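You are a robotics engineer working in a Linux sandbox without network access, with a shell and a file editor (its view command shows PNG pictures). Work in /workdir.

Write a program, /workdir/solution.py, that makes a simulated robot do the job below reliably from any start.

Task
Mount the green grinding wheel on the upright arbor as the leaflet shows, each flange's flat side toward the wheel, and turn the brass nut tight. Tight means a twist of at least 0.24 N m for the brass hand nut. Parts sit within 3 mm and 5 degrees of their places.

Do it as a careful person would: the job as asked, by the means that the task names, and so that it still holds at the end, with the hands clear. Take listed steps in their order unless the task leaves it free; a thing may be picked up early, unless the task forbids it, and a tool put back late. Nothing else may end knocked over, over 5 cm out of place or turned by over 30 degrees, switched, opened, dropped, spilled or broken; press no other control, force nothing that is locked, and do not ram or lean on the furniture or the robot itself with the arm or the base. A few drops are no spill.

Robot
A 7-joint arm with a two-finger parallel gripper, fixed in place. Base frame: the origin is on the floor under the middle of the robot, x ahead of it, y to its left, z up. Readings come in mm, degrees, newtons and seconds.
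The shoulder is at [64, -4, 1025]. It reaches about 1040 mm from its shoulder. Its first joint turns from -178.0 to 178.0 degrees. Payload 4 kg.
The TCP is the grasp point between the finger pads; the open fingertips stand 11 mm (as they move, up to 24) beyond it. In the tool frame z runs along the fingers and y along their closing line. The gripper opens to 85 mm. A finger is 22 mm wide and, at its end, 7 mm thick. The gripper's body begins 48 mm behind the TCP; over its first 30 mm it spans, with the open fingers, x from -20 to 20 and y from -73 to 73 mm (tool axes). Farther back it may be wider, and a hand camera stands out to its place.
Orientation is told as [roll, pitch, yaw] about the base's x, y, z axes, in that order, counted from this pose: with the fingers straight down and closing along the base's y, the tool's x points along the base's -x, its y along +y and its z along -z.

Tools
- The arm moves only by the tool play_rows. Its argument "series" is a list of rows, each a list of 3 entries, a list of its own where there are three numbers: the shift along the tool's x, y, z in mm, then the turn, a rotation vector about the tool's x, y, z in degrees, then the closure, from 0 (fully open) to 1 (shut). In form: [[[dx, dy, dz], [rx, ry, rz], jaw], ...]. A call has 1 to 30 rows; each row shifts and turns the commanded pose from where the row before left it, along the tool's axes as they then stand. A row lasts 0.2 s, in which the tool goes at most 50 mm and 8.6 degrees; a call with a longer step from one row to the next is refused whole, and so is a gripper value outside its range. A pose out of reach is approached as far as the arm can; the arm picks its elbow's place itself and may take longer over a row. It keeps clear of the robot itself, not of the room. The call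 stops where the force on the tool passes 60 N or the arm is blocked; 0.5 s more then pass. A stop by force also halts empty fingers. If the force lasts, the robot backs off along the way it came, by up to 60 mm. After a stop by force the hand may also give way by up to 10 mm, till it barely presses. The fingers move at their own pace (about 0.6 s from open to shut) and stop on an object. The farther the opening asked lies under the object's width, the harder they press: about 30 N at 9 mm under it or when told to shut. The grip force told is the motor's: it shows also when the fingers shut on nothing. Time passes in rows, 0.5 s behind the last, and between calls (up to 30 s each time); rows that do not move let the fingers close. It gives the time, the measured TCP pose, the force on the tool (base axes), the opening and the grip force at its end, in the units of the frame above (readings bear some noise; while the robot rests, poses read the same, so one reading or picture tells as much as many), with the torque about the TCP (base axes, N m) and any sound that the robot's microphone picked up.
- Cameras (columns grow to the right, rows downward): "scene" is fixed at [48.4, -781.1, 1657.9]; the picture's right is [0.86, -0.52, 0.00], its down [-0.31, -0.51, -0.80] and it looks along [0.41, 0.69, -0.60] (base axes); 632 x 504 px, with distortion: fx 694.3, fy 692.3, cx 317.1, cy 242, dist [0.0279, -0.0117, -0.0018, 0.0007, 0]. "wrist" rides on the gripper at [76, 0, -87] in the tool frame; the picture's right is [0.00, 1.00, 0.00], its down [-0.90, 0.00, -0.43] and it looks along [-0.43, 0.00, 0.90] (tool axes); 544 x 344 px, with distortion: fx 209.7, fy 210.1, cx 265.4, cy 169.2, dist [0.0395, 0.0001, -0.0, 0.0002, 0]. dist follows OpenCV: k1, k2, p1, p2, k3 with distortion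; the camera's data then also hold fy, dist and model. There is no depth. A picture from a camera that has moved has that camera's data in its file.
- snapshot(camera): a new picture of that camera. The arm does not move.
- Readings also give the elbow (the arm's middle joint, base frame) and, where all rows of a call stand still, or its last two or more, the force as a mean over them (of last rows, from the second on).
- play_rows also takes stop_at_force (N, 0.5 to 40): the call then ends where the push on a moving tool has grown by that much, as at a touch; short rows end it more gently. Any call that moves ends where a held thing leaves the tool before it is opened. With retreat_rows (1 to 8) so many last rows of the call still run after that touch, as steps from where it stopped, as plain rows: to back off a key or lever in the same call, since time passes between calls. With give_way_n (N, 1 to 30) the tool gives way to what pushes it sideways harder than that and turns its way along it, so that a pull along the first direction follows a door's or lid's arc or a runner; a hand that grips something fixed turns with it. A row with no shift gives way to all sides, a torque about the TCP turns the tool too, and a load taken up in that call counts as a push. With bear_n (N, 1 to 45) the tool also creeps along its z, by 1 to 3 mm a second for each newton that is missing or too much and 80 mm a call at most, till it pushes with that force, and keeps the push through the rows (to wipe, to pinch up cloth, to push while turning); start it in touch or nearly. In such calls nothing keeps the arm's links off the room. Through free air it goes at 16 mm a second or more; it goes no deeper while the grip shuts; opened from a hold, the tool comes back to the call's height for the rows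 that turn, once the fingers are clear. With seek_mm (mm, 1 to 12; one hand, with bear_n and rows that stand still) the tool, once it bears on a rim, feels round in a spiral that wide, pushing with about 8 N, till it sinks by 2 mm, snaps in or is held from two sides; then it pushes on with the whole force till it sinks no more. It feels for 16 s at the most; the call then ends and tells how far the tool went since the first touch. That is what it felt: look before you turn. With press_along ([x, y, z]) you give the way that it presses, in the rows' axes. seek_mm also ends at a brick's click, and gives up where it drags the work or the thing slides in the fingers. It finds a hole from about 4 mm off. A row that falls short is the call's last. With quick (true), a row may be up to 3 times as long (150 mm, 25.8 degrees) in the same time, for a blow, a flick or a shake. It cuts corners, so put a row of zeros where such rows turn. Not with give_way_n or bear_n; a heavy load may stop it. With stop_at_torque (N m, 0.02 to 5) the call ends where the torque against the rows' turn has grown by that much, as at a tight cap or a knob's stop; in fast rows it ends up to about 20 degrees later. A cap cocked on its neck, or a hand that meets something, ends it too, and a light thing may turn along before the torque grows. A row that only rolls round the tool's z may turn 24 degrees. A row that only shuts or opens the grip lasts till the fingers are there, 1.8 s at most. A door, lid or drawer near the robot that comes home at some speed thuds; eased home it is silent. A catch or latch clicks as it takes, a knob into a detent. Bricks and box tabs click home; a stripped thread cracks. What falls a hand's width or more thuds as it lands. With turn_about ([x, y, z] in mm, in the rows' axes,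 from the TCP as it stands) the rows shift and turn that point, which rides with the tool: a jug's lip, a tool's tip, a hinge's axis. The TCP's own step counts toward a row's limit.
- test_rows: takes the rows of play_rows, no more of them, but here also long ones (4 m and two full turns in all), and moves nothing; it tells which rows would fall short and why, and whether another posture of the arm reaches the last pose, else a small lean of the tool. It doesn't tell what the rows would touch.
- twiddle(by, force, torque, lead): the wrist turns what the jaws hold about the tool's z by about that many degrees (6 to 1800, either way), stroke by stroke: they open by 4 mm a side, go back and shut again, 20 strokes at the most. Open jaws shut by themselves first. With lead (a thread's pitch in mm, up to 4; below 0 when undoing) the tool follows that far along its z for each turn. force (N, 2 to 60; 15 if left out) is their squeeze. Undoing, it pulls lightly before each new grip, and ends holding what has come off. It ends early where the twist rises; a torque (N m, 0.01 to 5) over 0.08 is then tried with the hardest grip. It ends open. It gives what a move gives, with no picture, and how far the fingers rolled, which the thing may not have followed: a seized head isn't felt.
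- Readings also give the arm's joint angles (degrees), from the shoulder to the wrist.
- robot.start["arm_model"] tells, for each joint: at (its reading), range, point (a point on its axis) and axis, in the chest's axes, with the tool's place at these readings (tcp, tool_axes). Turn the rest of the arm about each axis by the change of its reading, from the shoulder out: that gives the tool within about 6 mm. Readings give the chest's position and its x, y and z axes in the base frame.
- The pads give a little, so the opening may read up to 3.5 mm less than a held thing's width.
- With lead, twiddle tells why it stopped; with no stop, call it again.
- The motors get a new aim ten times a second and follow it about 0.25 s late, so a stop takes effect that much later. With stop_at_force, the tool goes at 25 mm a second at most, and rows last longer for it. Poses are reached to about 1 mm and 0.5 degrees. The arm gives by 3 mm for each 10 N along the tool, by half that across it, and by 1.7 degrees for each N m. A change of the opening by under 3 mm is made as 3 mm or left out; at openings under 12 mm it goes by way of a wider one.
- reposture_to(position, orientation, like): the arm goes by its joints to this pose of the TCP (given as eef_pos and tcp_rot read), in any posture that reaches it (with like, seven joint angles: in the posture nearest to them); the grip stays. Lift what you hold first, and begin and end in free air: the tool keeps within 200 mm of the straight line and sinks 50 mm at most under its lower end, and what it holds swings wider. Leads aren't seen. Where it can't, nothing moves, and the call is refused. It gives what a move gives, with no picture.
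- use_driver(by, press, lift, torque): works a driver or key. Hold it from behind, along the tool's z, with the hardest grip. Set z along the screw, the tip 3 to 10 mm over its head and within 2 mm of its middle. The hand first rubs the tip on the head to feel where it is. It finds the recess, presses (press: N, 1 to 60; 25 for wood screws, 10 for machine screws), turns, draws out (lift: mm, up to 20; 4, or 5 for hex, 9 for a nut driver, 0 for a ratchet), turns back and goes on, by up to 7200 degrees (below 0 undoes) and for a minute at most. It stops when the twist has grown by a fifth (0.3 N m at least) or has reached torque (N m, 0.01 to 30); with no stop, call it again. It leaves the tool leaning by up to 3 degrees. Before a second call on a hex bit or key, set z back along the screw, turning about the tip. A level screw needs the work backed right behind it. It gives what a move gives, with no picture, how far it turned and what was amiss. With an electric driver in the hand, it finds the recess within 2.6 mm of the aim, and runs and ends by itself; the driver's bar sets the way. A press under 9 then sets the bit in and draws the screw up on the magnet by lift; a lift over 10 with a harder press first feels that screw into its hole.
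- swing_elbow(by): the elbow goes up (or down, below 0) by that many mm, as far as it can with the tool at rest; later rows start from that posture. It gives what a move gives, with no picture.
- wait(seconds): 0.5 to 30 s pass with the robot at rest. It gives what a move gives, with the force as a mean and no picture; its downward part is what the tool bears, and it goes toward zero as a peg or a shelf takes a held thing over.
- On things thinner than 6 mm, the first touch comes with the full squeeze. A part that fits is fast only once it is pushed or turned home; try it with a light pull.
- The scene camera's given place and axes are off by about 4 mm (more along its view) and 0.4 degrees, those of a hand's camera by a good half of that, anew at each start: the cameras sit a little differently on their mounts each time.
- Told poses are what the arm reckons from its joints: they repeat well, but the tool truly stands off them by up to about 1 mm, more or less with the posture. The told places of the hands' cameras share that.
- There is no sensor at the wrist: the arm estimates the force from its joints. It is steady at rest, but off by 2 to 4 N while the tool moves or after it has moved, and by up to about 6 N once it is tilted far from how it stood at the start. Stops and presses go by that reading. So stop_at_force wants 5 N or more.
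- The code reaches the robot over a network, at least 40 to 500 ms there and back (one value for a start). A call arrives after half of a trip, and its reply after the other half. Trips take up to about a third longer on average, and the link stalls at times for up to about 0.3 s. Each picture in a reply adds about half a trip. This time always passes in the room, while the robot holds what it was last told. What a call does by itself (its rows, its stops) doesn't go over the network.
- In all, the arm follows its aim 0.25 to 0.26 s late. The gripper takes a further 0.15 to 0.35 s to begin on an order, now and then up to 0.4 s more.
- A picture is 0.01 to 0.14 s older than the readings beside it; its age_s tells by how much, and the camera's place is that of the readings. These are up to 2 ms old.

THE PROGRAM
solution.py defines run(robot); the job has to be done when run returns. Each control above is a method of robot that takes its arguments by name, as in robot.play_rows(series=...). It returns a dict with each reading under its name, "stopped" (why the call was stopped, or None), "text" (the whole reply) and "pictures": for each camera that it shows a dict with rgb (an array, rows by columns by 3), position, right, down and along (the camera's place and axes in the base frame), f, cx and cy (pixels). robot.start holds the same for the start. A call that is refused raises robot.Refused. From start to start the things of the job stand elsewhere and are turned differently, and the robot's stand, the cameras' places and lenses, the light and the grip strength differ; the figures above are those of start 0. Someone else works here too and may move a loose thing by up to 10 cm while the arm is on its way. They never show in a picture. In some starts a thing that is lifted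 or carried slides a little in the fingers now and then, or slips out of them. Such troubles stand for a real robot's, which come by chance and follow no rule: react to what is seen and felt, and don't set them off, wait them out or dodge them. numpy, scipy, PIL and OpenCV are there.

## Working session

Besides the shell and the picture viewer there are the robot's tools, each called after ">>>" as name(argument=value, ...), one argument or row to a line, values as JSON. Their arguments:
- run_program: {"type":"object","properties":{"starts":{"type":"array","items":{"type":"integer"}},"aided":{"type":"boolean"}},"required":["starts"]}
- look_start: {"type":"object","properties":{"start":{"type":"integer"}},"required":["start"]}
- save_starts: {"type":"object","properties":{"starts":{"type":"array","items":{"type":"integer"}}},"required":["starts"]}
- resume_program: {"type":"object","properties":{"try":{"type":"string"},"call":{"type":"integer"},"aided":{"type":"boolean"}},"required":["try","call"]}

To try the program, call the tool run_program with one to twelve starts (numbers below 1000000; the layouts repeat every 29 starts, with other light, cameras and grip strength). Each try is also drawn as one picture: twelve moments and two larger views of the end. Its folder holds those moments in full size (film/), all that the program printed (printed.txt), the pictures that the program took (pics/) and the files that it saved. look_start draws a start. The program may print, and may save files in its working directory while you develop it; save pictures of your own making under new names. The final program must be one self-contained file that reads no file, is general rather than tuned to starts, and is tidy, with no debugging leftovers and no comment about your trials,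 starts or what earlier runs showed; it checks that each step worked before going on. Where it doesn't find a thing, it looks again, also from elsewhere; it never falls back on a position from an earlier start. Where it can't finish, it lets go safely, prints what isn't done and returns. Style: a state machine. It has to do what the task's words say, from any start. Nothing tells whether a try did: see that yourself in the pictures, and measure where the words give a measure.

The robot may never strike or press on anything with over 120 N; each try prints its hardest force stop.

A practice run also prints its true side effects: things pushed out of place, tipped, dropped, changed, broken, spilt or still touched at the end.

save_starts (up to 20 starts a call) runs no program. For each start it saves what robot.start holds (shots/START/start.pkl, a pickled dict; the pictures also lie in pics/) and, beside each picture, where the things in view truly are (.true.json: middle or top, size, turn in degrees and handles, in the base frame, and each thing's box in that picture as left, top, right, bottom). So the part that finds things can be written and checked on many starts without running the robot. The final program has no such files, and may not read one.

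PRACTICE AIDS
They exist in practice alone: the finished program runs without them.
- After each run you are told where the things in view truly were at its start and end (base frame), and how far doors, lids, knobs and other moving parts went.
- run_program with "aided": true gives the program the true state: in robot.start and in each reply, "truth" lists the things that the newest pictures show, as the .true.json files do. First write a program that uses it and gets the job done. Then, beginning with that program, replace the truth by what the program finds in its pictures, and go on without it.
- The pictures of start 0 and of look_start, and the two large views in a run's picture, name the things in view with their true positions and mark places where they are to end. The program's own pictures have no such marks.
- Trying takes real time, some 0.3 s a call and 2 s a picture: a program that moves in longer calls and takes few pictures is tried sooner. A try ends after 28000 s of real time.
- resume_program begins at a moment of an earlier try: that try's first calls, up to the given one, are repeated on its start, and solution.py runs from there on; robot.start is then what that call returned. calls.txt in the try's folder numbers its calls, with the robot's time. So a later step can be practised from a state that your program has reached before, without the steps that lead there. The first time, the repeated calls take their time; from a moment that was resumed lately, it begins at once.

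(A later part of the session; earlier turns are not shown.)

```bash
cd /workdir; cat build.sh; cat src/60_job.py
```

```text
#!/bin/bash
cd /workdir
if [ "$1" = final ]; then
  python3 - <<'P'
import glob
parts=[]
for f in sorted(glob.glob('src/[0-9]*.py')):
    parts.append(''.join(l for l in open(f) if not l.rstrip().endswith('#D')).strip('\n'))
open('solution.py','w').write('\n\n\n'.join(parts)+'\n')
P
else
  for f in src/[0-9]*.py; do cat $f; echo; echo; done > solution.py; sed "s/@@DEV@@/_DROP=(); _MOST=2; _PL=0; _PC=.8; _SEED=0; $1/" dev/tail.py >> solution.py
fi
python3 -m py_compile solution.py && wc -l solution.py
# ---------------------------------------------------------------- the job

BENCH_HEIGHT = 740.0       # first guess; the height is measured at the arbor
MOUNT_YAW = 90.0
SETBACKS_A_STEP = 14
SNUG_TWIST, TIGHT_TWIST, FULL_TWIST = 0.3, 0.32, 0.55      # the task asks for 0.24


class Stuck(Exception):
    """The job cannot be finished."""


class Job:
    """The state machine: each state is a method that returns the next state."""

    def __init__(self, robot):
        self.robot = robot
        self.arm = Arm(robot)
        self.bench = None
        self.guess = None          # rough place of the arbor
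        self.first_views = None    # of the whole bench
        self.part = None           # the part that is being fetched
        self.held = None           # its foot and axis in the tool's axes while it is held
        self.taken_at = None       # the tool's pose when it was gripped
        self.pinch = None          # headings and side for the wheel
        self.shunned = []          # turns of the hand that failed in this step
        self.setbacks = 0          # in this step
        self.surveys = 0           # since a part was last in the hand

    def run(self):
        state = self.find_arbor
        try:
            while state:
                note('STATE', state.__name__); _STATE['s'] = state.__name__  #D
                state = state()
        except Exception as reason:    # whatever went wrong, the hand must let go safely
            import traceback; note(traceback.format_exc())  #D
            self.give_up(reason)

    def setback(self, reason, state):
        note('SETBACK', reason)  #D
        self.setbacks += 1
        if self.setbacks > SETBACKS_A_STEP:
            raise Stuck(reason)
        return state

    @property
    def due(self):
        return (LEAFLET_ORDER + (NUT,))[len(self.bench.stack)]

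    # ------------------------------------------------------------ getting one's bearings

    def stand_up(self, heading, yaw):
        """Rise clear of everything and take the usual posture."""
        arm = self.arm
        height = BENCH_HEIGHT + 350
        arm.rise(height, 45)
        if (arm.place > arm.turning_room).any():
            arm.follow([(np.minimum(arm.place, arm.turning_room), arm.aim)])
        poses = [(at(SHOULDER_JOINT + out * level(heading), height), upright(yaw + heading))
                 for out in (440, 380, 500)]
        if not any(arm.reposture(*pose) for pose in poses):
            arm.follow(poses[:1])
            if not any(arm.reposture(*pose) for pose in poses):
                raise Stuck("the arm cannot take its working posture")

    def overview(self, middle, height=300):
        views = []
        for offset, yaw in (((-90, 210), 270), ((-10, 190), 180), ((-120, 30), 180), ((-10, -130), 180),
                            ((-90, -170), 90)):
            self.arm.glide(middle + at(offset, height), yaw)
            views.append(self.arm.look())
        return views

    def find_arbor(self):
        area = np.array([650, 100, BENCH_HEIGHT]), (320, 500)
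        self.stand_up((10, 10, 35, -20)[self.setbacks % 4], 270)
        if self.setbacks == 0:
            view = View(self.robot.snapshot(camera="scene")["pictures"]["scene"])
        else:
            view = self.arm.look()
        self.guess = spot_arbor(view, *area)
        if self.guess is None:
            return self.setback("the arbor is not in sight", self.find_arbor)
        return self.measure_arbor

    def measure_arbor(self):
        arm = self.arm
        high = self.overview(self.guess)
        places = [place for view in high if (place := spot_arbor(view, self.guess, (110, 110))) is not None]
        if len(places) < 2 or apart(places[0], places[-1]) > 25:
            return self.setback("the arbor is not where it seemed", self.find_arbor)
        guess = (places[0] + places[-1]) / 2
        parallel, leaning = [], []
        for offset in ((0, 0, 260), (-40, 45, 155), (30, -20, 155), (0, 0, 150)):
            arm.glide(guess + offset, MOUNT_YAW)
            parallel.append(arm.look())
        for lean in (20, -20):
            arm.glide(guess + UP * SHOULDER - upright(270, lean)[:, 2] * 120, 270, lean)
            leaning.append(arm.look())
        arm.glide(guess + UP * 170, 270)
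        mount, arbor, heading, share = calibrate(high + parallel + leaning, parallel, guess)
        _STATE['cal'] = (mount.copy(), arbor.copy(), heading)  #D
        if share < 0.6:
            return self.setback("the arbor cannot be measured", self.find_arbor)
        arm.mount, self.setbacks = mount, 0
        arm.turning_room[1] = arbor[1] + WALL - 120
        grey = bench_grey(*high[2].plan(arbor - [60, 0, 0], (150, 300), 3.0)[1:])
        self.bench = Bench(arbor, heading, grey)
        self.bench.take_stock(high)
        self.first_views = high
        return self.choose

    def survey(self):
        """Look over the whole bench again, as at first or, every third time, from a little elsewhere."""
        arm, bench = self.arm, self.bench
        arm.rise(bench.cruise)
        arm.set_opening(85)
        self.surveys += 1
        as_at_first = self.surveys % 3 > 0
        views = self.overview(self.guess + (0 if as_at_first else 40) * level(47 * self.surveys))
        bench.take_stock(views)
        if as_at_first and self.due not in (BLOTTER, WHEEL):
            bench.find_fallen(self.first_views, views, self.due)
        return self.choose

    def choose(self):
        parts = [part for part in self.bench.loose if part.kind is self.due]
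        if self.surveys and not parts:
            parts = [part for part in self.bench.loose if part.kind is OTHER_WAY_UP.get(self.due)]
        if not parts:
            return self.setback(f"the {self.due.name} is not to be seen", self.survey)
        self.part = parts[0]
        return self.pinch_wheel if self.due is WHEEL else self.grasp

    # ------------------------------------------------------------ parts that are taken from above

    def find_again(self, views, rise=0.5):
        """Refine the place of the chosen part; tells whether it still lies there."""
        bench, part = self.bench, self.part
        seen = max((fit_part(views, part.kind, part.foot, bench.posts(part), rise, reaches, part.axis)
                    for reaches in ((3, 2, 1.5), (8, 5, 3, 2, 1.5))), key=lambda seen: seen.quality)
        note('again', seen, seen.foot - part.foot)  #D
        if seen.quality < 0.42 or not shows_colour(views[-1], seen, bench.grey, bench.posts(part)):
            return False
        part.foot = seen.foot
        return True

    def grasp(self):
        arm, bench, part, kind = self.arm, self.bench, self.part, self.due
        choice = bench.best_grasp(part, kind, self.shunned)
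        note('choice', choice)  #D
        arm.rise(bench.cruise)
        arm.set_opening(kind.opening)
        if choice is None:
            return self.setback(f"the hand has no way to the {kind.name}", self.survey)
        if not arm.glide(at(grasp_pose(part, *choice)[0], bench.cruise), *choice):
            self.shunned.append(choice[0])
            return self.setback(f"the hand does not get over the {kind.name}", self.survey)
        views = [arm.look()]
        if not (self.find_again(views) and bench.unchanged(views[0], part.foot)):
            return self.setback("things have been moved", self.survey)
        over = 2 * kind.half_height(part.axis)
        free = arm.follow([grasp_pose(part, *choice, over + 12)], stop_at_force=10)
        if free and bench.is_hidden(part, arm.point(CAMERA)) < 0.5:
            views.append(arm.look())
            if not (self.find_again(views[1:]) and self.find_again(views)):
                self.shunned.append(choice[0])
                return self.setback(f"the {kind.name} has been moved", self.survey)
        free = free and arm.follow([grasp_pose(part, *choice, lift) for lift in (over + 6, 0)],
                                   stop_at_force=10)
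        righting = righting_lean(part, kind, arm.axes)
        axis = upright(0, righting)[2]
        held = (part.middle() - arm.place) @ arm.axes * [1, 0, 1] - axis * kind.height / 2, axis
        if not (free and (self.close_on_paper() if kind is BLOTTER else self.close_on(kind))):
            self.shunned.append(choice[0])
            arm.grip(kind.opening)
            return self.setback(f"the {kind.name} could not be gripped", self.survey)
        _STATE.setdefault('picks', []).append((kind.name, part.foot, self.robot.n))  #D
        self.held, self.taken_at = held, (arm.place, arm.aim)
        self.surveys = 0
        bench.loose.remove(part)
        return self.carry if MOUNT_LEANS[0] < righting < MOUNT_LEANS[1] else self.turn_up

    def close_on(self, kind):
        self.arm.grip(2 * kind.radius - 10)
        return abs(self.arm.width - 2 * kind.radius + 1) < 3.5

    def close_on_paper(self):
        """Paper must not buckle, so the opening is narrowed by half millimetres until the pads
        just bear; the fingers make such a small change only by way of a wider opening. One pad
        alone bears against the rest's pin, too, so the grip is tried by lifting off the pin."""
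        arm, earlier = self.arm, 0.0
        for width in 2 * BLOTTER.radius - np.arange(0.7, 4.0, 0.5):
            arm.grip(width)
            if arm.grip_force > 1.2 or arm.grip_force + earlier > 1.7:
                arm.shift(UP * 6)
                if arm.grip_force > 0.7:
                    return True
                arm.set_opening(width + 4)
                arm.shift(-UP * 6)
            earlier = arm.grip_force
            arm.grip(width + 4)
        return False

    def in_hand(self):
        return Part(self.due, self.arm.point(self.held[0]), self.arm.axes @ self.held[1])

    def see_held(self, view):
        """Measure where the part sits in the fingers; tells whether it is still there."""
        arm, bench = self.arm, self.bench
        if arm.width < {BLOTTER: 0, WHEEL: 15}.get(self.due, 2 * self.due.radius - 6):
            return False
        _STATE.setdefault('hovers', []).append((self.due.name, self.in_hand().foot, self.in_hand().axis, self.robot.n, arm.mount.copy()))  #D
        if self.due is WHEEL:
            part = fit_pinched(view, self.in_hand())
        else:
            part = fit_held(view, self.in_hand(), arm.axes, bench.spindle()[1:2])
        if part.quality > 0.4 and shows_colour(view, part, bench.grey):
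            self.held = (part.foot - arm.place) @ arm.axes, part.axis @ arm.axes
            return True
        return self.due is not BLOTTER

    def upside_down(self):
        foot, axis = self.held
        self.held = foot + axis * self.due.height, -axis
        return self.setback(f"the {self.due.name} is upside down", self.turn_up)

    def turn_up(self):
        """Set a part that lay askew on a free spot, so that it comes to lie right side up; where
        the hand cannot turn it that far, level with its wrong side up."""
        arm, bench, kind = self.arm, self.bench, self.due
        lean = righting_lean(self.in_hand(), kind, arm.axes)
        if abs(lean - np.clip(lean, *SET_DOWN_LEANS)) > TOPPLING_TILT:
            lean = wrap(lean + 180)
        lean, heading = float(np.clip(lean, *SET_DOWN_LEANS)), bearing(bench.arbor)
        poses = bench.set_down_poses(kind, self.held, lean)
        leaning = at(SHOULDER_JOINT + 620 * level(heading), bench.height + 280), upright(heading + 180, lean)
        arm.rise(bench.cruise, 20)
        self.stand_up(heading, 180)
        arm.reposture(*leaning)
        for place, axes in poses[:20:2]:
            path = [(place + UP * 240, axes), (place + UP * 30, axes)]
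            if arm.grip_force > 5 and arm.reaches(path + [(place, axes)]):
                if arm.follow(path, 30, 6):
                    arm.follow([(place - UP, axes)], 20, stop_at_force=8)
                    arm.grip(kind.opening + 8)
                    arm.shift(-35 * axes[:, 2], 10)
                arm.follow([(at(arm.place, path[0][0][2]), axes), leaning])
                break
        self.stand_up(heading, 180)
        if arm.grip_force > 5:
            self.put_back()
            arm.grip(kind.opening)
        self.held, self.shunned = None, []
        return self.setback(f"the {kind.name} does not lie right side up", self.survey)

    def carry(self):
        arm, bench = self.arm, self.bench
        lean = righting_lean(self.in_hand(), self.due, arm.axes)
        over = at(bench.arbor, bench.cruise)
        yaw = min(MOUNT_YAW + np.array([0, 20, 40, -20, 60, -40, 80]),
                  key=lambda yaw: apart(over, within_reach(over, upright(yaw, lean))))
        if not (arm.rise(bench.cruise, 20) and arm.glide(over, yaw, lean, 30)):
            return self.setback(f"the {self.due.name} has slipped", self.after_slip)
        return self.align

    def after_slip(self):
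        arm = self.arm
        if arm.grip_force > 0.7 and self.see_held(arm.look()):
            return self.carry
        self.held = None
        return self.inspect

    def align(self):
        """Bring the part level over the arbor's tip, measuring both in one picture."""
        arm, bench = self.arm, self.bench
        axes = arm.aim
        for _ in range(3):
            hover = bench.arbor + UP * (ARBOR_TIP + 14) - axes @ self.held[0]
            arm.follow([(hover, axes)], 20, 4)
            view = arm.look()
            if not self.see_held(view):
                return self.setback(f"the {self.due.name} has slipped", self.after_slip)
            part = self.in_hand()
            if part.tilt() < 3:
                break
            axes = turn(np.degrees(np.cross(part.axis, UP))) @ arm.axes
        if self.due in FLANGES:
            right, wrong = (fit_held(view, replace(part, kind=side), arm.axes, bench.spindle()[1:2])
                            for side in (self.due, OTHER_WAY_UP[self.due]))
            note('side', right.quality - wrong.quality)  #D
            if wrong.quality > right.quality + 0.04:
                return self.upside_down
        posts = [thing.solid(2) for thing in bench.stack + [part]]
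        arbor = fit_arbor(view, bench.arbor, bench.heading, posts, not bench.stack)
        if not arm.steer(self.held[0], at(arbor, bench.height + ARBOR_TIP + 2)):
            return self.setback(f"the {self.due.name} has slipped", self.after_slip)
        return self.insert

    def over_seat(self):
        """How far the held part is above the place where it should come to rest."""
        gap = self.in_hand().foot[2] - self.bench.seat() - (THREAD_TRAVEL if self.due is NUT else 0)
        note('gap', gap, self.in_hand().foot[:2] - self.bench.arbor[:2])  #D
        return gap

    def insert(self):
        arm, bench, kind = self.arm, self.bench, self.due
        if kind is BLOTTER:
            ends = arm.point([0, 0, tip_reach(arm.width)])[2] - 11 * abs(arm.axes[2, 0])
            arm.shift(-UP * (min(ends, self.in_hand().foot[2]) - bench.seat() - 0.5), 10, stop_at_force=8)
            return self.release
        arm.press_down(arm.place[2] - self.over_seat(), 6, 10)
        if self.over_seat() > 2.5 and arm.grip_force > 5:
            arm.seek(-UP)
        if arm.grip_force < 5:
            return self.setback(f"the {kind.name} has slipped", self.after_slip)
        under_tip = bench.height + ARBOR_TIP - self.in_hand().foot[2]
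        if self.over_seat() > 2.5 and under_tip < 15:
            arm.shift(UP * (under_tip + 14), 10)
            return self.setback(f"the {kind.name} does not go on", self.align)
        if kind is NUT and self.over_seat() < -3:
            return self.upside_down    # it has found no thread
        return self.screw if kind is NUT else self.release

    def release(self):
        if not self.bench.stack:
            self.centre_camera()
        self.arm.grip(self.due.opening)
        self.held = None
        return self.inspect

    def centre_camera(self):
        """A held part lies midway between the pads, which shows the camera's sideways error."""
        self.arm.mount[0] -= self.held[0][1]
        self.bench.arbor -= self.held[0][1] * self.arm.axes[:, 1]

    def inspect(self):
        """See whether the part that is due sits on the arbor."""
        arm, bench, kind = self.arm, self.bench, self.due
        arm.rise(bench.cruise)
        arm.set_opening(85)
        for yaw in (MOUNT_YAW, MOUNT_YAW + 50):
            arm.glide(at(bench.arbor, bench.cruise), yaw)
            if bench.is_seated(arm.look(), kind):
                bench.stack.append(Part(kind, at(bench.arbor, bench.seat()), UP))
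                self.setbacks, self.shunned = 0, []
                return self.finish if kind is NUT else self.choose
        return self.setback(f"the {kind.name} is not on the arbor", self.survey)

    # ------------------------------------------------------------ the wheel, which is taken from the side

    def pinch_wheel(self):
        arm, bench, wheel = self.arm, self.bench, self.part
        arm.set_opening(WHEEL_OPENING)
        arm.rise(bench.height + 330, 45)
        for self.pinch in itertools.islice(plan_pinch(bench, wheel, self.shunned), 0, 60, 6):
            first, last, side = self.pinch
            poses = pinch_poses(wheel.foot, first, side)
            place, axes = poses[0]
            if arm.reposture(place + UP * 260, axes) and arm.reaches(
                    poses + carry_path(bench, wheel.foot, *self.pinch) + [seat_pose(bench, last, side)]):
                break
        else:
            raise Stuck("there is no room to take the wheel from the side")
        for height in (70, 0):
            place = pinch_poses(wheel.foot, first, side)[0][0]
            if not arm.follow([(place + UP * height, axes)], stop_at_force=10):
                self.shunned.append(first)
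                return self.setback("something is in the way beside the wheel", self.leave_wheel)
            if not self.find_again([arm.look()], 1.5):
                return self.setback("the wheel has been moved", self.leave_wheel)
        beside, round_rim, tipped = pinch_poses(wheel.foot, first, side)
        if arm.follow([beside, round_rim], 10, stop_at_force=10) and arm.follow([tipped], 3, 2):
            arm.grip(0)
        if abs(arm.width - WHEEL.height + 1) > 3.5:
            self.shunned.append(first)
            arm.grip(WHEEL_OPENING)
            arm.follow([round_rim, beside], 5, 2)
            return self.setback("the wheel could not be gripped", self.leave_wheel)
        place, axes = carry_pose(np.zeros(3), first, side)
        self.held, self.taken_at = (-place @ axes, UP @ axes), (arm.place, arm.aim)
        self.surveys = 0
        bench.loose.remove(wheel)
        return self.carry_wheel

    def carry_wheel(self):
        arm = self.arm
        path = [(arm.place + UP * 50, arm.aim)] + carry_path(self.bench, self.part.foot, *self.pinch)
        free = arm.follow(path, 15, 4)
        if not self.see_held(arm.look()):
            return self.setback("the wheel has slipped", self.leave_wheel)
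        if not free:
            self.shunned.append(self.pinch[0])
            self.put_back()
            return self.setback("something is in the wheel's way", self.leave_wheel)
        return self.lower_wheel

    def lower_wheel(self):
        """Lower the wheel round the shaft; where it lands on the bush, try a little to the side."""
        arm, bench = self.arm, self.bench
        seated, axes = seat_pose(bench, *self.pinch[1:])
        over_bush = seated[2] + BUSH.height

        def hover(aim, height):
            return at(aim - axes @ self.held[0], over_bush + height), axes

        arm.follow([hover(bench.arbor, arm.place[2] - over_bush), hover(bench.arbor, 12)], 20, 4, stop_at_force=10)
        if not self.see_held(arm.look()):
            return self.setback("the wheel has slipped", self.leave_wheel)
        for attempt in range(12):
            aim = bench.arbor + 1.3 * math.sqrt(attempt) * level(self.pinch[1] + 137.5 * (attempt - 1))
            arm.steer(self.held[0], at(aim, self.in_hand().foot[2] + over_bush + 3 - arm.place[2]))
            arm.press_down(seated[2], 8, 5)
            note('wheel gap', arm.place[2] - seated[2])  #D
            if arm.place[2] < seated[2] + 4 or arm.width < 15:
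                return self.leave_wheel
            arm.follow([(at(arm.place, over_bush + 12), axes)], 8, 2)
        return self.setback("the wheel does not go over the bush", self.lower_wheel)

    def back_off(self):
        """Open the pinch, raise the wrist a little and draw the fingers back from the wheel's rim."""
        arm = self.arm
        arm.grip(WHEEL_OPENING - 4)
        self.held = None
        heading = math.degrees(math.atan2(arm.axes[1, 2], arm.axes[0, 2]))
        axes = turn(4 * level(heading + 90)) @ arm.aim
        arm.follow([(arm.place, axes), (arm.place - 28 * level(heading), axes)], 10, 2)

    def leave_wheel(self):
        self.back_off()
        self.stand_up(bearing(self.bench.arbor), MOUNT_YAW)
        return self.inspect

    # ------------------------------------------------------------ the nut

    def go_round_nut(self, yaw, travel_left=0.0):
        """Bring the open fingers to their place on the nut, from which strokes make them creep away."""
        arm = self.arm
        nut = Part(NUT, at(self.part.foot, self.bench.seat() + travel_left), UP)
        now, yaw = (MOUNT_YAW + wrap(angle - MOUNT_YAW) for angle in (yaw_of(arm.axes), yaw))
        arm.grip(NUT.opening)
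        arm.follow([grasp_pose(nut, (now + yaw) / 2, 0), grasp_pose(nut, yaw, 0)])

    def screw(self):
        arm = self.arm
        self.part, self.held = self.in_hand(), None
        yaw, rolled, needed = yaw_of(arm.axes), 0.0, 360 * THREAD_TRAVEL / THREAD_PITCH
        while rolled < needed + 300:
            self.go_round_nut(yaw, THREAD_TRAVEL * max(1 - rolled / needed, 0))
            by = float(np.clip(needed + 320 - rolled, 90, 720))
            if not arm.read(self.robot.twiddle(by=by, force=20, torque=SNUG_TWIST, lead=THREAD_PITCH)):
                break
            rolled += max(arm.reply["fingers rolled"], 90)
        return self.tighten

    def tighten(self):
        """Hard strokes until the nut has withstood well over the twist that is asked for."""
        arm = self.arm
        felt = 0
        for stroke in range(10):
            self.go_round_nut(MOUNT_YAW + 70 + 10 * stroke)
            if not self.close_on(NUT):
                continue
            arm.set_opening(0)
            limit = TIGHT_TWIST if stroke % 2 else FULL_TWIST
            felt += not arm.follow([(arm.place, arm.aim @ turn([0, 0, 48]))], swing=8, stop_at_torque=limit)
            if felt >= 2 and stroke >= 4:
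                break
        note('felt', felt, stroke)  #D
        if not felt:
            raise Stuck("the nut does not get tight")
        return self.release

    # ------------------------------------------------------------ the end

    def finish(self):
        self.arm.glide(self.bench.arbor + [-150, 0, 300], MOUNT_YAW)
        print("The wheel is mounted and the nut is tight.")

    def put_back(self):
        """Set the held part down where it was taken."""
        arm, bench = self.arm, self.bench
        place, axes = self.taken_at
        arm.rise(bench.cruise)
        if self.due is WHEEL:
            arm.follow([(at(place, bench.cruise), axes)], 15, 4)
        else:
            arm.glide(at(place, bench.cruise), yaw_of(axes), lean_of(axes), 30)
        arm.follow([(place + UP * 30, axes), (place, axes)], 10, stop_at_force=8)

    def let_go(self):
        """Open the hand where nothing can fall, and draw it back."""
        arm = self.arm
        if self.held is not None and arm.width > 15:
            self.put_back()
        if abs(arm.axes[2, 2]) < 0.5:
            self.back_off()
        else:
            arm.grip(max(arm.width, self.due.opening if self.bench else 0))
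        arm.rise(BENCH_HEIGHT + 300)

    def give_up(self, reason):
        try:
            self.let_go()
        except self.robot.Refused:
            print("The hand could not be drawn back.")
        mounted = len(self.bench.stack) if self.bench else 0
        print(f"Stopped: {reason}. Not mounted: {', '.join(kind.name for kind in LEAFLET_ORDER[mounted:])}."
              " The nut is not tight.")


def run(robot):
    Job(robot).run()
```

```bash
cd /workdir; cat src/40_arm.py; cat src/05_parts.py; ls runs | tail -15
```

```text
# ---------------------------------------------------------------- the arm

SHOULDER_JOINT = np.array([60.0, 0.0, 1025.0])
UPPER_ARM, FOREARM, HAND_LENGTH = 421.0, 314.0, 310.0
EASY_SPAN = 717.0          # from the shoulder to the wrist


def bearing(place):
    """Direction of a place as seen from the shoulder."""
    return math.degrees(math.atan2(place[1] - SHOULDER_JOINT[1], place[0] - SHOULDER_JOINT[0]))


def within_reach(place, axes):
    """The place or, if the arm would be stretched there, the nearest one toward the robot."""
    x, y, z = place - HAND_LENGTH * axes[:, 2] - SHOULDER_JOINT
    excess = math.hypot(x, y) - math.sqrt(EASY_SPAN ** 2 - z ** 2)
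    return place - max(excess, 0.0) * level(math.degrees(math.atan2(y, x)))


def is_within_reach(place, axes):
    return apart(place, within_reach(place, axes)) == 0


def posture(place, axes):
    """Joint angles with the elbow up for a pose, or None where that is out of easy reach."""
    wrist = place - HAND_LENGTH * axes[:, 2]
    span = np.linalg.norm(wrist - SHOULDER_JOINT)
    if not 275 < span < 725:
        return None
    lift = math.acos((span ** 2 + UPPER_ARM ** 2 - FOREARM ** 2) / (2 * span * UPPER_ARM))
    shoulder = math.degrees(math.acos((wrist - SHOULDER_JOINT)[2] / span) - lift)
    elbow = math.degrees(math.acos((span ** 2 - UPPER_ARM ** 2 - FOREARM ** 2) / (2 * UPPER_ARM * FOREARM)))
    hand = (turn(UP * bearing(wrist)) @ turn([0, shoulder + elbow, 0])).T @ axes
    sign = 1 if axes[2, 2] < -0.7 else -1
    twist = -math.degrees(math.atan2(sign * hand[1, 2], sign * hand[0, 2]))
    bend = sign * math.degrees(math.acos(np.clip(hand[2, 2], -1, 1)))
    roll = wrap(180 - math.degrees(math.atan2(sign * hand[2, 1], -sign * hand[2, 0])))
    return [bearing(wrist), shoulder, 0.0, elbow, twist, bend, roll] if abs(bend) < 112 else None


class Arm:
    """The robot's controls in terms of poses in the base frame."""

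    def __init__(self, robot):
        self.robot = robot
        self.mount = np.zeros(6)
        self.jaw = 0.0
        self.turning_room = np.full(3, np.inf)     # beyond this corner the hand must not turn
        self.read(robot.start)

    def read(self, reply, aim=None):
        """Take over the readings of a reply; tells whether the call ran to its end.

        aim holds the commanded axes, along which the next rows count."""
        self.reply = reply
        self.place = np.array(reply["eef_pos"], float)
        self.axes = axes_of(reply["tcp_rot"])
        self.width, self.grip_force = reply["grip_width"], reply["grip_force"]
        self.force = np.array(reply["force"], float)
        kept = aim is not None and not reply["stopped"] and np.linalg.norm(turn_between(aim, self.axes)) < 1.2
        self.aim = aim if kept else self.axes
        return not reply["stopped"]

    def look(self):
        picture = self.robot.snapshot(camera="wrist")["pictures"]["wrist"]
        return View(picture, self.mount, (self.place, self.axes, self.width))

    def rows(self, poses, step=45.0, swing=8.0):
        """The rows that lead through the poses, and the axes that each row ends with."""
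        rows, aims, place, axes = [], [], self.place, self.aim
        for next_place, next_axes in poses:
            shift, rotvec = next_place - place, turn_between(axes, next_axes)
            count = max(1, math.ceil(max(np.linalg.norm(shift) / step, np.linalg.norm(rotvec) / swing)))
            for _ in range(count):
                rows.append([(axes.T @ shift / count).tolist(), (rotvec / count).tolist(), self.jaw])
                axes = axes @ turn(rotvec / count)
                aims.append(axes)
            place = next_place
        return rows, aims

    def follow(self, poses, step=45.0, swing=8.0, **options):
        """Go through the poses; tells whether nothing stopped the tool."""
        rows, aims = self.rows(poses, step, swing)
        return all(self.read(self.robot.play_rows(series=rows[k:k + 30], **options), aims[k:k + 30][-1])
                   for k in range(0, len(rows), 30))

    def shift(self, by, step=30.0, **options):
        return self.follow([(self.place + by, self.aim)], step, **options)

    def rise(self, height, step=30.0):
        goal = within_reach(at(self.place, height), self.aim)
        return height - self.place[2] < 3 or self.follow([(goal, self.aim)], step)

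    def is_at(self, place, axes):
        return np.linalg.norm(self.place - place) < 6 and np.linalg.norm(turn_between(self.axes, axes)) < 2

    def point(self, local):
        return self.place + self.axes @ local

    def steer(self, local, goal):
        """Lower a point that rides with the tool to the goal. The joints stick a little, so the
        sideways error is worked off in steps that all keep on downward."""
        for share in (0.4, 0.4, 0.5, 1.0):
            error = goal - self.point(local)
            if apart(error, (0, 0)) < 0.3:
                error[:2] = 0
            elif apart(error, (0, 0)) < 1:
                error[:2] *= 0.6
            if not self.shift(error * [1, 1, share], 10.0):
                return False
        return True

    def press_down(self, height, force, step):
        """Go down to a height or until something bears the tool. A stop takes the sideways
        strain off what rubs, so it tries again as long as that gets it further."""
        for _ in range(4):
            before = self.place[2]
            if self.shift(UP * (height - 4 - before), step, stop_at_force=force) or not (
                    height + 2.5 < self.place[2] < before - 1):
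                break

    def glide(self, place, yaw, lean=0.0, step=45.0):
        """Go as near as is easy to an upright pose, turning the way that suits the wrist's range
        and only where there is room for that."""
        def in_range(angle, where):
            return bearing(where) + (angle - bearing(where)) % 360.0

        first, last = in_range(yaw_of(self.axes), self.place), in_range(yaw, place)
        start, end = np.minimum([self.place, place], self.turning_room)
        leaning = lean_of(self.axes)
        count = int(abs(last - first) // (40 if lean else 120)) + 1
        poses = [(start, self.aim)] if apart(start, self.place) else []
        for share in np.arange(1, count + 1) / count:
            axes = upright(first + (last - first) * share, leaning + (lean - leaning) * share)
            poses.append((within_reach(start + (end - start) * share, axes), axes))
        if apart(end, place):
            poses.append((within_reach(place, axes), axes))
        return self.follow(poses, step) and self.is_at(*poses[-1])

    def reposture(self, place, axes):
        """Go to a pose by the joints, into the posture with the elbow up."""
        try:
            return self.read(self.robot.reposture_to(
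                position=place.tolist(), orientation=rpy_of(axes).tolist(), like=posture(place, axes)), axes)
        except self.robot.Refused:
            return False

    def reaches(self, poses):
        return "every row is in reach" in self.robot.test_rows(series=self.rows(poses, 1e3, 180)[0])["text"]

    def seek(self, along):
        """Feel round for the hole while pressing along a direction of the base frame."""
        self.read(self.robot.play_rows(series=self.still_rows(3), bear_n=8, seek_mm=4,
                                       press_along=(self.aim.T @ along).tolist()))

    def still_rows(self, count):
        return [[[0, 0, 0], [0, 0, 0], self.jaw]] * count

    def set_opening(self, width):
        """The opening that the fingers take with the next move."""
        self.jaw = float(np.clip(1 - width / 85.0, 0, 1))

    def grip(self, width):
        self.set_opening(width)
        self.read(self.robot.play_rows(series=self.still_rows(2)), self.aim)
# ---------------------------------------------------------------- the kit


@dataclass(frozen=True, eq=False)
class Kind:
    name: str
    radius: float
    height: float
    hole: tuple            # circles that show in pictures, as (radius, height): the hole's upper edge,
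    rim: tuple             # the side's upper edge
    heel: tuple            # and the side's lower edge
    tint: tuple            # see tint_of, against the grey of the bench
    seats: tuple = (0.0,)  # heights over the bench at which it may lie
    boss: tuple = ()       # the outer edge of the nut's boss

    @property
    def opening(self):
        """How far the fingers open to pass round it."""
        return 2 * self.radius + 12

    def half_height(self, axis):
        """How far it reaches under its middle when its axis has this direction."""
        return self.radius * math.hypot(axis[0], axis[1]) + self.height / 2 * abs(axis[2])


LOWER_FLANGE = Kind("lower flange", 25.0, 13.0, (6.4, 12.3), (24.85, 13.0), (24.8, 4.4), (0.01, 0.01))
UPPER_FLANGE = Kind("upper flange", 25.0, 13.0, (6.4, 12.1), (24.9, 8.8), (24.8, 0.0), (0.01, 0.01))
BLOTTER = Kind("blotter", 27.0, 0.8, (6.8, 0.9), (26.95, 0.7), (27.0, 0.0), (0.9, -0.12), (18.0,))
BUSH = Kind("bush", 15.5, 18.8, (6.4, 18.5), (15.35, 18.2), (15.35, 0.8), (-0.38, 0.5))
WHEEL = Kind("wheel", 50.0, 20.0, (16.0, 20.0), (50.0, 20.0), (50.0, 0.0), (-0.17, -0.13), (30.0,))
NUT = Kind("nut", 17.3, 17.0, (6.35, 16.8), (16.85, 17.0), (17.45, 4.6), (0.25, -0.75), boss=(12.8, 0.0))
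UPTURNED_NUT = replace(NUT, rim=(16.95, 12.6), heel=(17.3, 0.5), boss=(12.8, 17.0))
FLANGES = (LOWER_FLANGE, UPPER_FLANGE)
OTHER_WAY_UP = {LOWER_FLANGE: UPPER_FLANGE, UPPER_FLANGE: LOWER_FLANGE, NUT: UPTURNED_NUT, UPTURNED_NUT: NUT}
LEAFLET_ORDER = (LOWER_FLANGE, BLOTTER, BUSH, WHEEL, BLOTTER, UPPER_FLANGE, NUT)
KINDS = FLANGES + (BLOTTER, BUSH, WHEEL, NUT)

BASE_TINT, TRAY_TINT = (-0.24, 0.21), (0.85, -0.75)
BASE_HALF, BASE_TOP, TRAY_HEIGHT = 55.0, 10.0, 30.0
SHOULDER, ARBOR_TIP, SHAFT_RADIUS = 50.0, 116.5, 5.85

THREAD_PITCH, THREAD_TRAVEL = 1.75, 10.5
038_start1005
038_start1006
038_start1007
038_start1008
038_start1009
038_start1010
038_start1011
038_start1012
039_start1009
040_start1009
041_start1009
041_start1011
041_start18
041_start215
041_start51
```

```bash
cd /workdir; ls runs/041_start18; cat seg.sh; cat ev.sh; tail -50 runs/041_start18/calls.txt | cut -c1-220
```

```text
calls.txt
film
film.png
log.pkl
pics
printed.txt
solution.py
trace.txt
#!/bin/bash
# seg.sh RUN fromcall tocall
awk -v a=$2 -v b=$3 '/^[0-9]/{n=$1} n>=a && n<=b' runs/$1/trace.txt | sed -e 's/play_rows/P/; s/stop_at_force/SF/; s/, / /g; s/ J\[[^]]*\]//; s/{.mean force[^}]*}//' | cut -c1-${W:-160}
#!/bin/bash
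# ev.sh RUN : setbacks, one line per start
cd /workdir
for d in $(ls -d runs/$1_start* | sort -t t -k3 -n); do
  echo "${d#runs/}: $(tail -1 $d/printed.txt | sed 's/The wheel is mounted and the nut is tight./OK/' | cut -c1-90) f$(grep -h '^# felt' $d/trace.txt | cut -c8- | tr ' \n' '/ ') s$(grep -c seek_mm $d/trace.txt) $(awk '/^[0-9]/{n=$1} /^# STATE/{s=$3} /^# SETBACK/{$1="";$2="";sub(/^ +(the )?/,"");printf "[%s %s]",n,$0}' $d/trace.txt | cut -c1-${W:-200})"
done
181 486.0 s play_rows
182 546.1 s twiddle
183 547.4 s play_rows
184 548.4 s play_rows
185 602.6 s twiddle
186 604.4 s play_rows
187 607.9 s play_rows
188 609.3 s play_rows
189 612.1 s play_rows
190 613.4 s play_rows
191 615.6 s play_rows
192 617.1 s play_rows
193 619.4 s play_rows
194 620.6 s play_rows
195 622.4 s play_rows
196 623.9 s play_rows
197 626.3 s play_rows
198 627.8 s play_rows
199 630.0 s play_rows
200 631.6 s play_rows
201 634.5 s play_rows
202 635.9 s play_rows
203 638.2 s play_rows
204 639.8 s play_rows
205 642.3 s play_rows
206 643.7 s play_rows
207 646.0 s play_rows
208 647.4 s play_rows
209 649.8 s play_rows
210 651.3 s play_rows
211 653.7 s play_rows
212 655.3 s play_rows
213 657.7 s play_rows
214 659.2 s play_rows
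215 661.4 s play_rows
216 662.9 s play_rows
217 665.3 s play_rows
218 666.7 s play_rows
219 669.0 s play_rows
220 670.6 s play_rows
221 673.1 s play_rows
222 674.5 s play_rows
223 676.8 s play_rows
224 678.2 s play_rows
225 680.9 s play_rows
226 682.1 s play_rows
227 683.2 s play_rows
228 686.7 s play_rows
229 686.8 s snapshot
230 688.7 s play_rows
```

```bash
cd /workdir; cat dev/tail.py; ls runs | grep -E "start(18|51|1011)$"; grep -n "def grasp_pose" -A22 src/*.py
```

```text
import pickle as _pickle
exec("@@DEV@@")
_T = open('trace.txt', 'w'); _LOG = []; _STATE = {'t': 0.0}
def _fmt(a):
    if isinstance(a, (float, np.floating)): return f'{a:.2f}'
    if isinstance(a, np.ndarray): return '[' + ' '.join(f'{x:.2f}' for x in a.ravel()) + ']'
    if isinstance(a, Part): return f'<{a.kind.name} {_fmt(a.foot)} q{a.quality:.2f}>'
    if isinstance(a, (tuple, list)): return '(' + ' '.join(map(_fmt, a)) + ')'
    return str(a)
def note(*a):
    _T.write('# ' + ' '.join(map(_fmt, a)) + '\n'); _T.flush()
class _Rec:
    def __init__(s, r):
        s._r = r; s.start = r.start; s.Refused = r.Refused; s.n = 0; s.pose = r.start; s.seen = {}; s.drops = {}; s.rng = np.random.default_rng(int(abs(r.start['eef_pos'][0] * 1000 + r.start['joint angles'][0] * 77)) + _SEED)
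    def __getattr__(s, name):
        def call(**kw):
            if _DROP and name == 'play_rows' and _STATE.get('s') == 'carry' and s.pose['grip_force'] > .7:
                kind = _STATE['picks'][-1][0] if _STATE.get('picks') else ''
                rows = kw['series']; lifting = abs(rows[0][0][2]) > 10
                if kind in _DROP and s.drops.get(kind, 0) < _MOST and s.rng.random() < (_PL if lifting else _PC):
                    s.drops[kind] = s.drops.get(kind, 0) + 1
                    k = max(0, int(s.rng.integers(len(rows))) - 1); jaw = max(0, 1 - (s.pose['grip_width'] + 5) / 85)
                    kw['series'] = ([[r[0], r[1], jaw if i >= k else r[2]] for i, r in enumerate(rows)] + [[[0, 0, 0], [0, 0, 0], jaw]] * 2)[:29] + [[[0, 0, 0], [0, 0, 0], rows[0][2]]]
                    note('DROP', kind, 'lift' if lifting else 'carry', k, len(rows)); s.seen = {k: v[:] for k, v in s.seen.items()}
            try: rep = getattr(s._r, name)(**kw)
            except s.Refused as e:
                s.n += 1; _T.write(f'{s.n} {name} REFUSED {e}\n'); raise
            s.n += 1
            o = {k: v for k, v in kw.items() if k not in ('series', 'like', 'position', 'orientation')}
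            if name == 'snapshot':
                _LOG.append(dict(rep, tag=s.n, pose=s.pose, state=_STATE.get('s')))
                _T.write(f'{s.n} snap {kw["camera"]}\n')
                for t in rep.get('truth', []):
                    if any(k in t['name'] for k in ('wheel', 'blotter', 'bush', 'hand nut', 'prop')):
                        old = s.seen.setdefault(t['name'], [])
                        if all(np.linalg.norm(np.subtract(t['centre'], c)) > 1.5 for c in old):
                            old.append(t['centre']); _T.write(f"    truth {t['name']} {t['centre']} tilt {t.get('tilt')}\n")
            elif 'eef_pos' in rep:
                s.pose = {k: v for k, v in rep.items() if k not in ('pictures', 'truth', 'text')}
                extra = {k: v for k, v in s.pose.items() if k not in _BASE and v is not None}
                _T.write(f"{s.n} {name} {len(kw.get('series', []))} {o or ''} t{rep['time_s']} p{rep['eef_pos']} r{rep['tcp_rot']} F{rep['force']} w{rep['grip_width']} g{rep['grip_force']} J{[round(j) for j in rep['joint angles']]} {extra or ''}\n")
            else:
                _T.write(f"{s.n} {name} {rep.get('text')}\n")
            _T.flush()
            return rep
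        return call
_BASE = ('time_s', 'eef_pos', 'tcp_rot', 'force', 'ft_torque', 'grip_width', 'grip_force', 'joint angles', 'elbow', "joints allow a turn about the tool's z of", 'chest position', 'chest axes')
_run = run
def run(robot):
    try: _run(_Rec(robot))
    except Exception as e:
        import traceback; _T.write(traceback.format_exc()); _T.flush(); print('CRASH', repr(e)[:80])
    finally: _pickle.dump(dict(log=_LOG, keep=_STATE), open('log.pkl', 'wb'))
016_start18
017_start18
018_start18
021_start51
038_start1011
041_start1011
041_start18
041_start51
src/50_bench.py:10:def grasp_pose(part, yaw, lean, lift=0.0):
src/50_bench.py-11-    """The pose for taking a part from above; leaning pads take it nearer to their low corner."""
src/50_bench.py-12-    kind, axes = part.kind, upright(yaw, lean)
src/50_bench.py-13-    corner_drop = (11 - abs(lean) / 5) * abs(axes[2, 0])
src/50_bench.py-14-    height = max(FINGER_ENDS[kind], min(FINGER_ENDS[kind], 1.8) + corner_drop) - 6 * (1 - part.axis[2] ** 2)
src/50_bench.py-15-    ends = part.middle() + UP * (height - kind.height / 2 + lift) + axes[:, 0] * lean / 5
src/50_bench.py-16-    return ends - axes[:, 2] * tip_reach(2 * kind.radius), axes
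src/50_bench.py-17-
src/50_bench.py-18-
src/50_bench.py-19-def righting_lean(part, due, axes):
src/50_bench.py-20-    """The lean of the hand at which a part, gripped with these axes, is right side up."""
src/50_bench.py-21-    x, _, z = part.axis @ axes * (1 if part.kind is due else -1)
src/50_bench.py-22-    period = 360 if due in OTHER_WAY_UP else 180
src/50_bench.py-23-    return (math.degrees(math.atan2(x, -z)) - 20 + period / 2) % period + 20 - period / 2
src/50_bench.py-24-
src/50_bench.py-25-
src/50_bench.py-26-class Bench:
src/50_bench.py-27-    """What is known of the arbor and of the things round it."""
src/50_bench.py-28-
src/50_bench.py-29-    def __init__(self, arbor, heading, grey):
src/50_bench.py-30-        self.arbor, self.heading, self.grey = arbor, heading, grey
src/50_bench.py-31-        self.height = arbor[2]
src/50_bench.py-32-        self.cruise = self.height + ARBOR_TIP + 50
```

```bash
cd /workdir; W=230 ./seg.sh 041_start18 178 228 | grep -v "^ *truth" | sed 's/ F\[[^]]*\]//' | cut -c1-200
```

```text
178 P 2  t423.7 p[685.0 230.0 871.9] r[0.0 0.0 89.9] w47.3 g0.0 
179 twiddle 0 {'by': 720.0 'force': 20 'torque': 0.3 'lead': 1.75} t483.3 p[685.1 229.7 869.6] r[0.4 -0.3 90.0] w52.0 g0.0 
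180 P 2  t484.8 p[685.1 229.7 869.6] r[0.4 -0.3 90.0] w47.3 g0.1 
181 P 2  t486.0 p[685.1 228.9 868.8] r[0.2 0.1 90.0] w47.3 g0.1 
182 twiddle 0 {'by': 720.0 'force': 20 'torque': 0.3 'lead': 1.75} t546.1 p[684.9 229.9 864.8] r[0.2 -0.8 90.5] w52.0 g0.1 
183 P 2  t547.4 p[684.9 229.9 864.9] r[0.2 -0.8 90.5] w47.3 g0.0 
184 P 2  t548.4 p[685.1 229.8 865.4] r[-0.1 0.1 90.1] w47.3 g0.1 
185 twiddle 0 {'by': 320.0 'force': 20 'torque': 0.3 'lead': 1.75} t602.6 p[684.4 228.9 865.2] r[-0.2 -0.4 57.1] w52.7 g0.0 
# STATE tighten
186 P 2  t604.4 p[684.4 228.9 865.2] r[-0.2 -0.4 57.1] w46.2 g0.1 
187 P 14  t607.9 p[685.9 229.7 865.3] r[0.0 0.0 160.0] w46.9 g0.0 
188 P 2  t609.3 p[686.0 229.6 865.2] r[0.0 0.0 160.1] w34.7 g19.5 
189 P 7 {'stop_at_torque': 0.55} t612.1 p[685.2 229.0 865.3] r[0.0 0.1 112.4] w33.7 g18.0 
190 P 2  t613.4 p[685.3 229.1 865.3] r[0.0 0.1 112.3] w46.2 g0.0 
191 P 8  t615.6 p[685.6 228.5 865.1] r[0.2 0.1 170.1] w46.2 g0.1 
192 P 2  t617.1 p[685.8 229.7 865.1] r[0.1 0.1 170.1] w34.0 g19.4 
193 P 7 {'stop_at_torque': 0.32} t619.4 p[685.7 229.1 864.9] r[-0.2 0.1 137.8] w34.0 g19.5 {'stopped': 'stopped in row 7: the torque grew by the amount asked; the commanded pose is now the measured on
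194 P 2  t620.6 p[685.7 229.1 864.9] r[-0.3 0.1 137.8] w46.9 g0.0 
195 P 6  t622.4 p[684.8 228.9 864.9] r[-0.1 0.1 -179.8] w46.9 g0.0 
196 P 2  t623.9 p[684.7 229.4 864.8] r[-0.2 0.1 -179.8] w34.3 g19.6 
197 P 7 {'stop_at_torque': 0.55} t626.3 p[685.1 229.3 864.7] r[0.0 0.1 132.6] w34.3 g19.6 
198 P 2  t627.8 p[685.1 229.2 864.8] r[0.0 0.1 132.0] w47.3 g0.0 
199 P 8  t630.0 p[685.1 228.8 866.1] r[-0.2 0.2 -169.7] w47.3 g0.1 
200 P 2  t631.6 p[684.9 229.8 865.9] r[-0.2 0.2 -169.7] w34.7 g20.6 
201 P 7 {'stop_at_torque': 0.32} t634.5 p[684.8 229.7 866.0] r[-0.2 -0.2 142.5] w33.7 g18.7 
202 P 2  t635.9 p[684.8 229.7 866.0] r[-0.2 -0.2 142.0] w47.3 g0.1 
203 P 8  t638.2 p[685.8 228.3 864.5] r[0.0 -0.2 -159.8] w47.3 g0.0 
204 P 2  t639.8 p[684.9 229.9 865.1] r[-0.1 -0.2 -159.7] w34.0 g18.9 
205 P 7 {'stop_at_torque': 0.55} t642.3 p[685.7 229.4 865.0] r[0.0 -0.1 152.3] w34.3 g20.8 
206 P 2  t643.7 p[685.5 228.4 865.2] r[0.0 -0.1 152.3] w47.3 g0.0 
207 P 8  t646.0 p[685.5 228.7 864.7] r[-0.1 0.3 -149.6] w47.3 g0.0 
208 P 2  t647.4 p[685.0 229.7 864.9] r[-0.3 0.3 -149.7] w34.3 g18.2 
209 P 7 {'stop_at_torque': 0.32} t649.8 p[685.2 229.7 864.8] r[-0.1 -0.2 162.3] w34.3 g18.8 
210 P 2  t651.3 p[685.2 229.7 864.8] r[-0.1 -0.2 162.2] w47.3 g0.0 
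211 P 8  t653.7 p[685.2 228.8 864.9] r[-0.2 0.0 -139.9] w47.3 g0.1 
212 P 2  t655.3 p[684.7 229.7 865.2] r[-0.2 0.0 -139.8] w34.7 g21.3 
213 P 7 {'stop_at_torque': 0.55} t657.7 p[684.5 229.9 865.5] r[-0.3 -0.1 172.3] w33.7 g19.5 
214 P 2  t659.2 p[684.8 229.1 865.1] r[-0.2 -0.1 172.2] w47.3 g0.0 
215 P 8  t661.4 p[685.8 228.4 864.9] r[0.1 -0.1 -129.8] w47.3 g0.0 
216 P 2  t662.9 p[685.2 230.2 865.0] r[0.0 -0.1 -129.8] w33.7 g18.6 
217 P 7 {'stop_at_torque': 0.32} t665.3 p[685.0 229.8 865.0] r[0.0 0.0 -177.8] w34.3 g20.5 
218 P 2  t666.7 p[685.5 229.1 865.3] r[0.0 0.0 -177.8] w47.3 g0.1 
219 P 8  t669.0 p[684.6 229.0 865.4] r[-0.2 -0.1 -120.0] w47.3 g0.1 
220 P 2  t670.6 p[684.7 229.1 864.4] r[-0.2 -0.2 -119.8] w34.3 g18.7 
221 P 7 {'stop_at_torque': 0.55} t673.1 p[684.8 229.6 864.3] r[-0.3 0.1 -167.4] w34.3 g18.9 
222 P 2  t674.5 p[684.9 229.3 864.5] r[-0.3 0.1 -168.0] w47.3 g0.0 
223 P 8  t676.8 p[685.8 229.2 865.6] r[-0.1 0.2 -109.8] w47.3 g0.1 
224 P 2  t678.2 p[684.8 229.3 864.8] r[-0.2 0.1 -109.9] w34.7 g18.7 
225 P 7 {'stop_at_torque': 0.32} t680.9 p[684.8 229.7 864.8] r[-0.3 0.1 -157.9] w33.7 g16.6 
# felt 1 9
# STATE release
226 P 2  t682.1 p[685.2 229.1 864.9] r[-0.3 0.1 -157.9] w46.2 g0.0 
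# STATE inspect
227 P 2  t683.2 p[685.4 229.0 906.1] r[-0.3 0.0 -157.9] w46.2 g0.1 
228 P 14  t686.7 p[685.0 230.5 906.6] r[0.2 -0.3 90.2] w85.3 g0.0 
```

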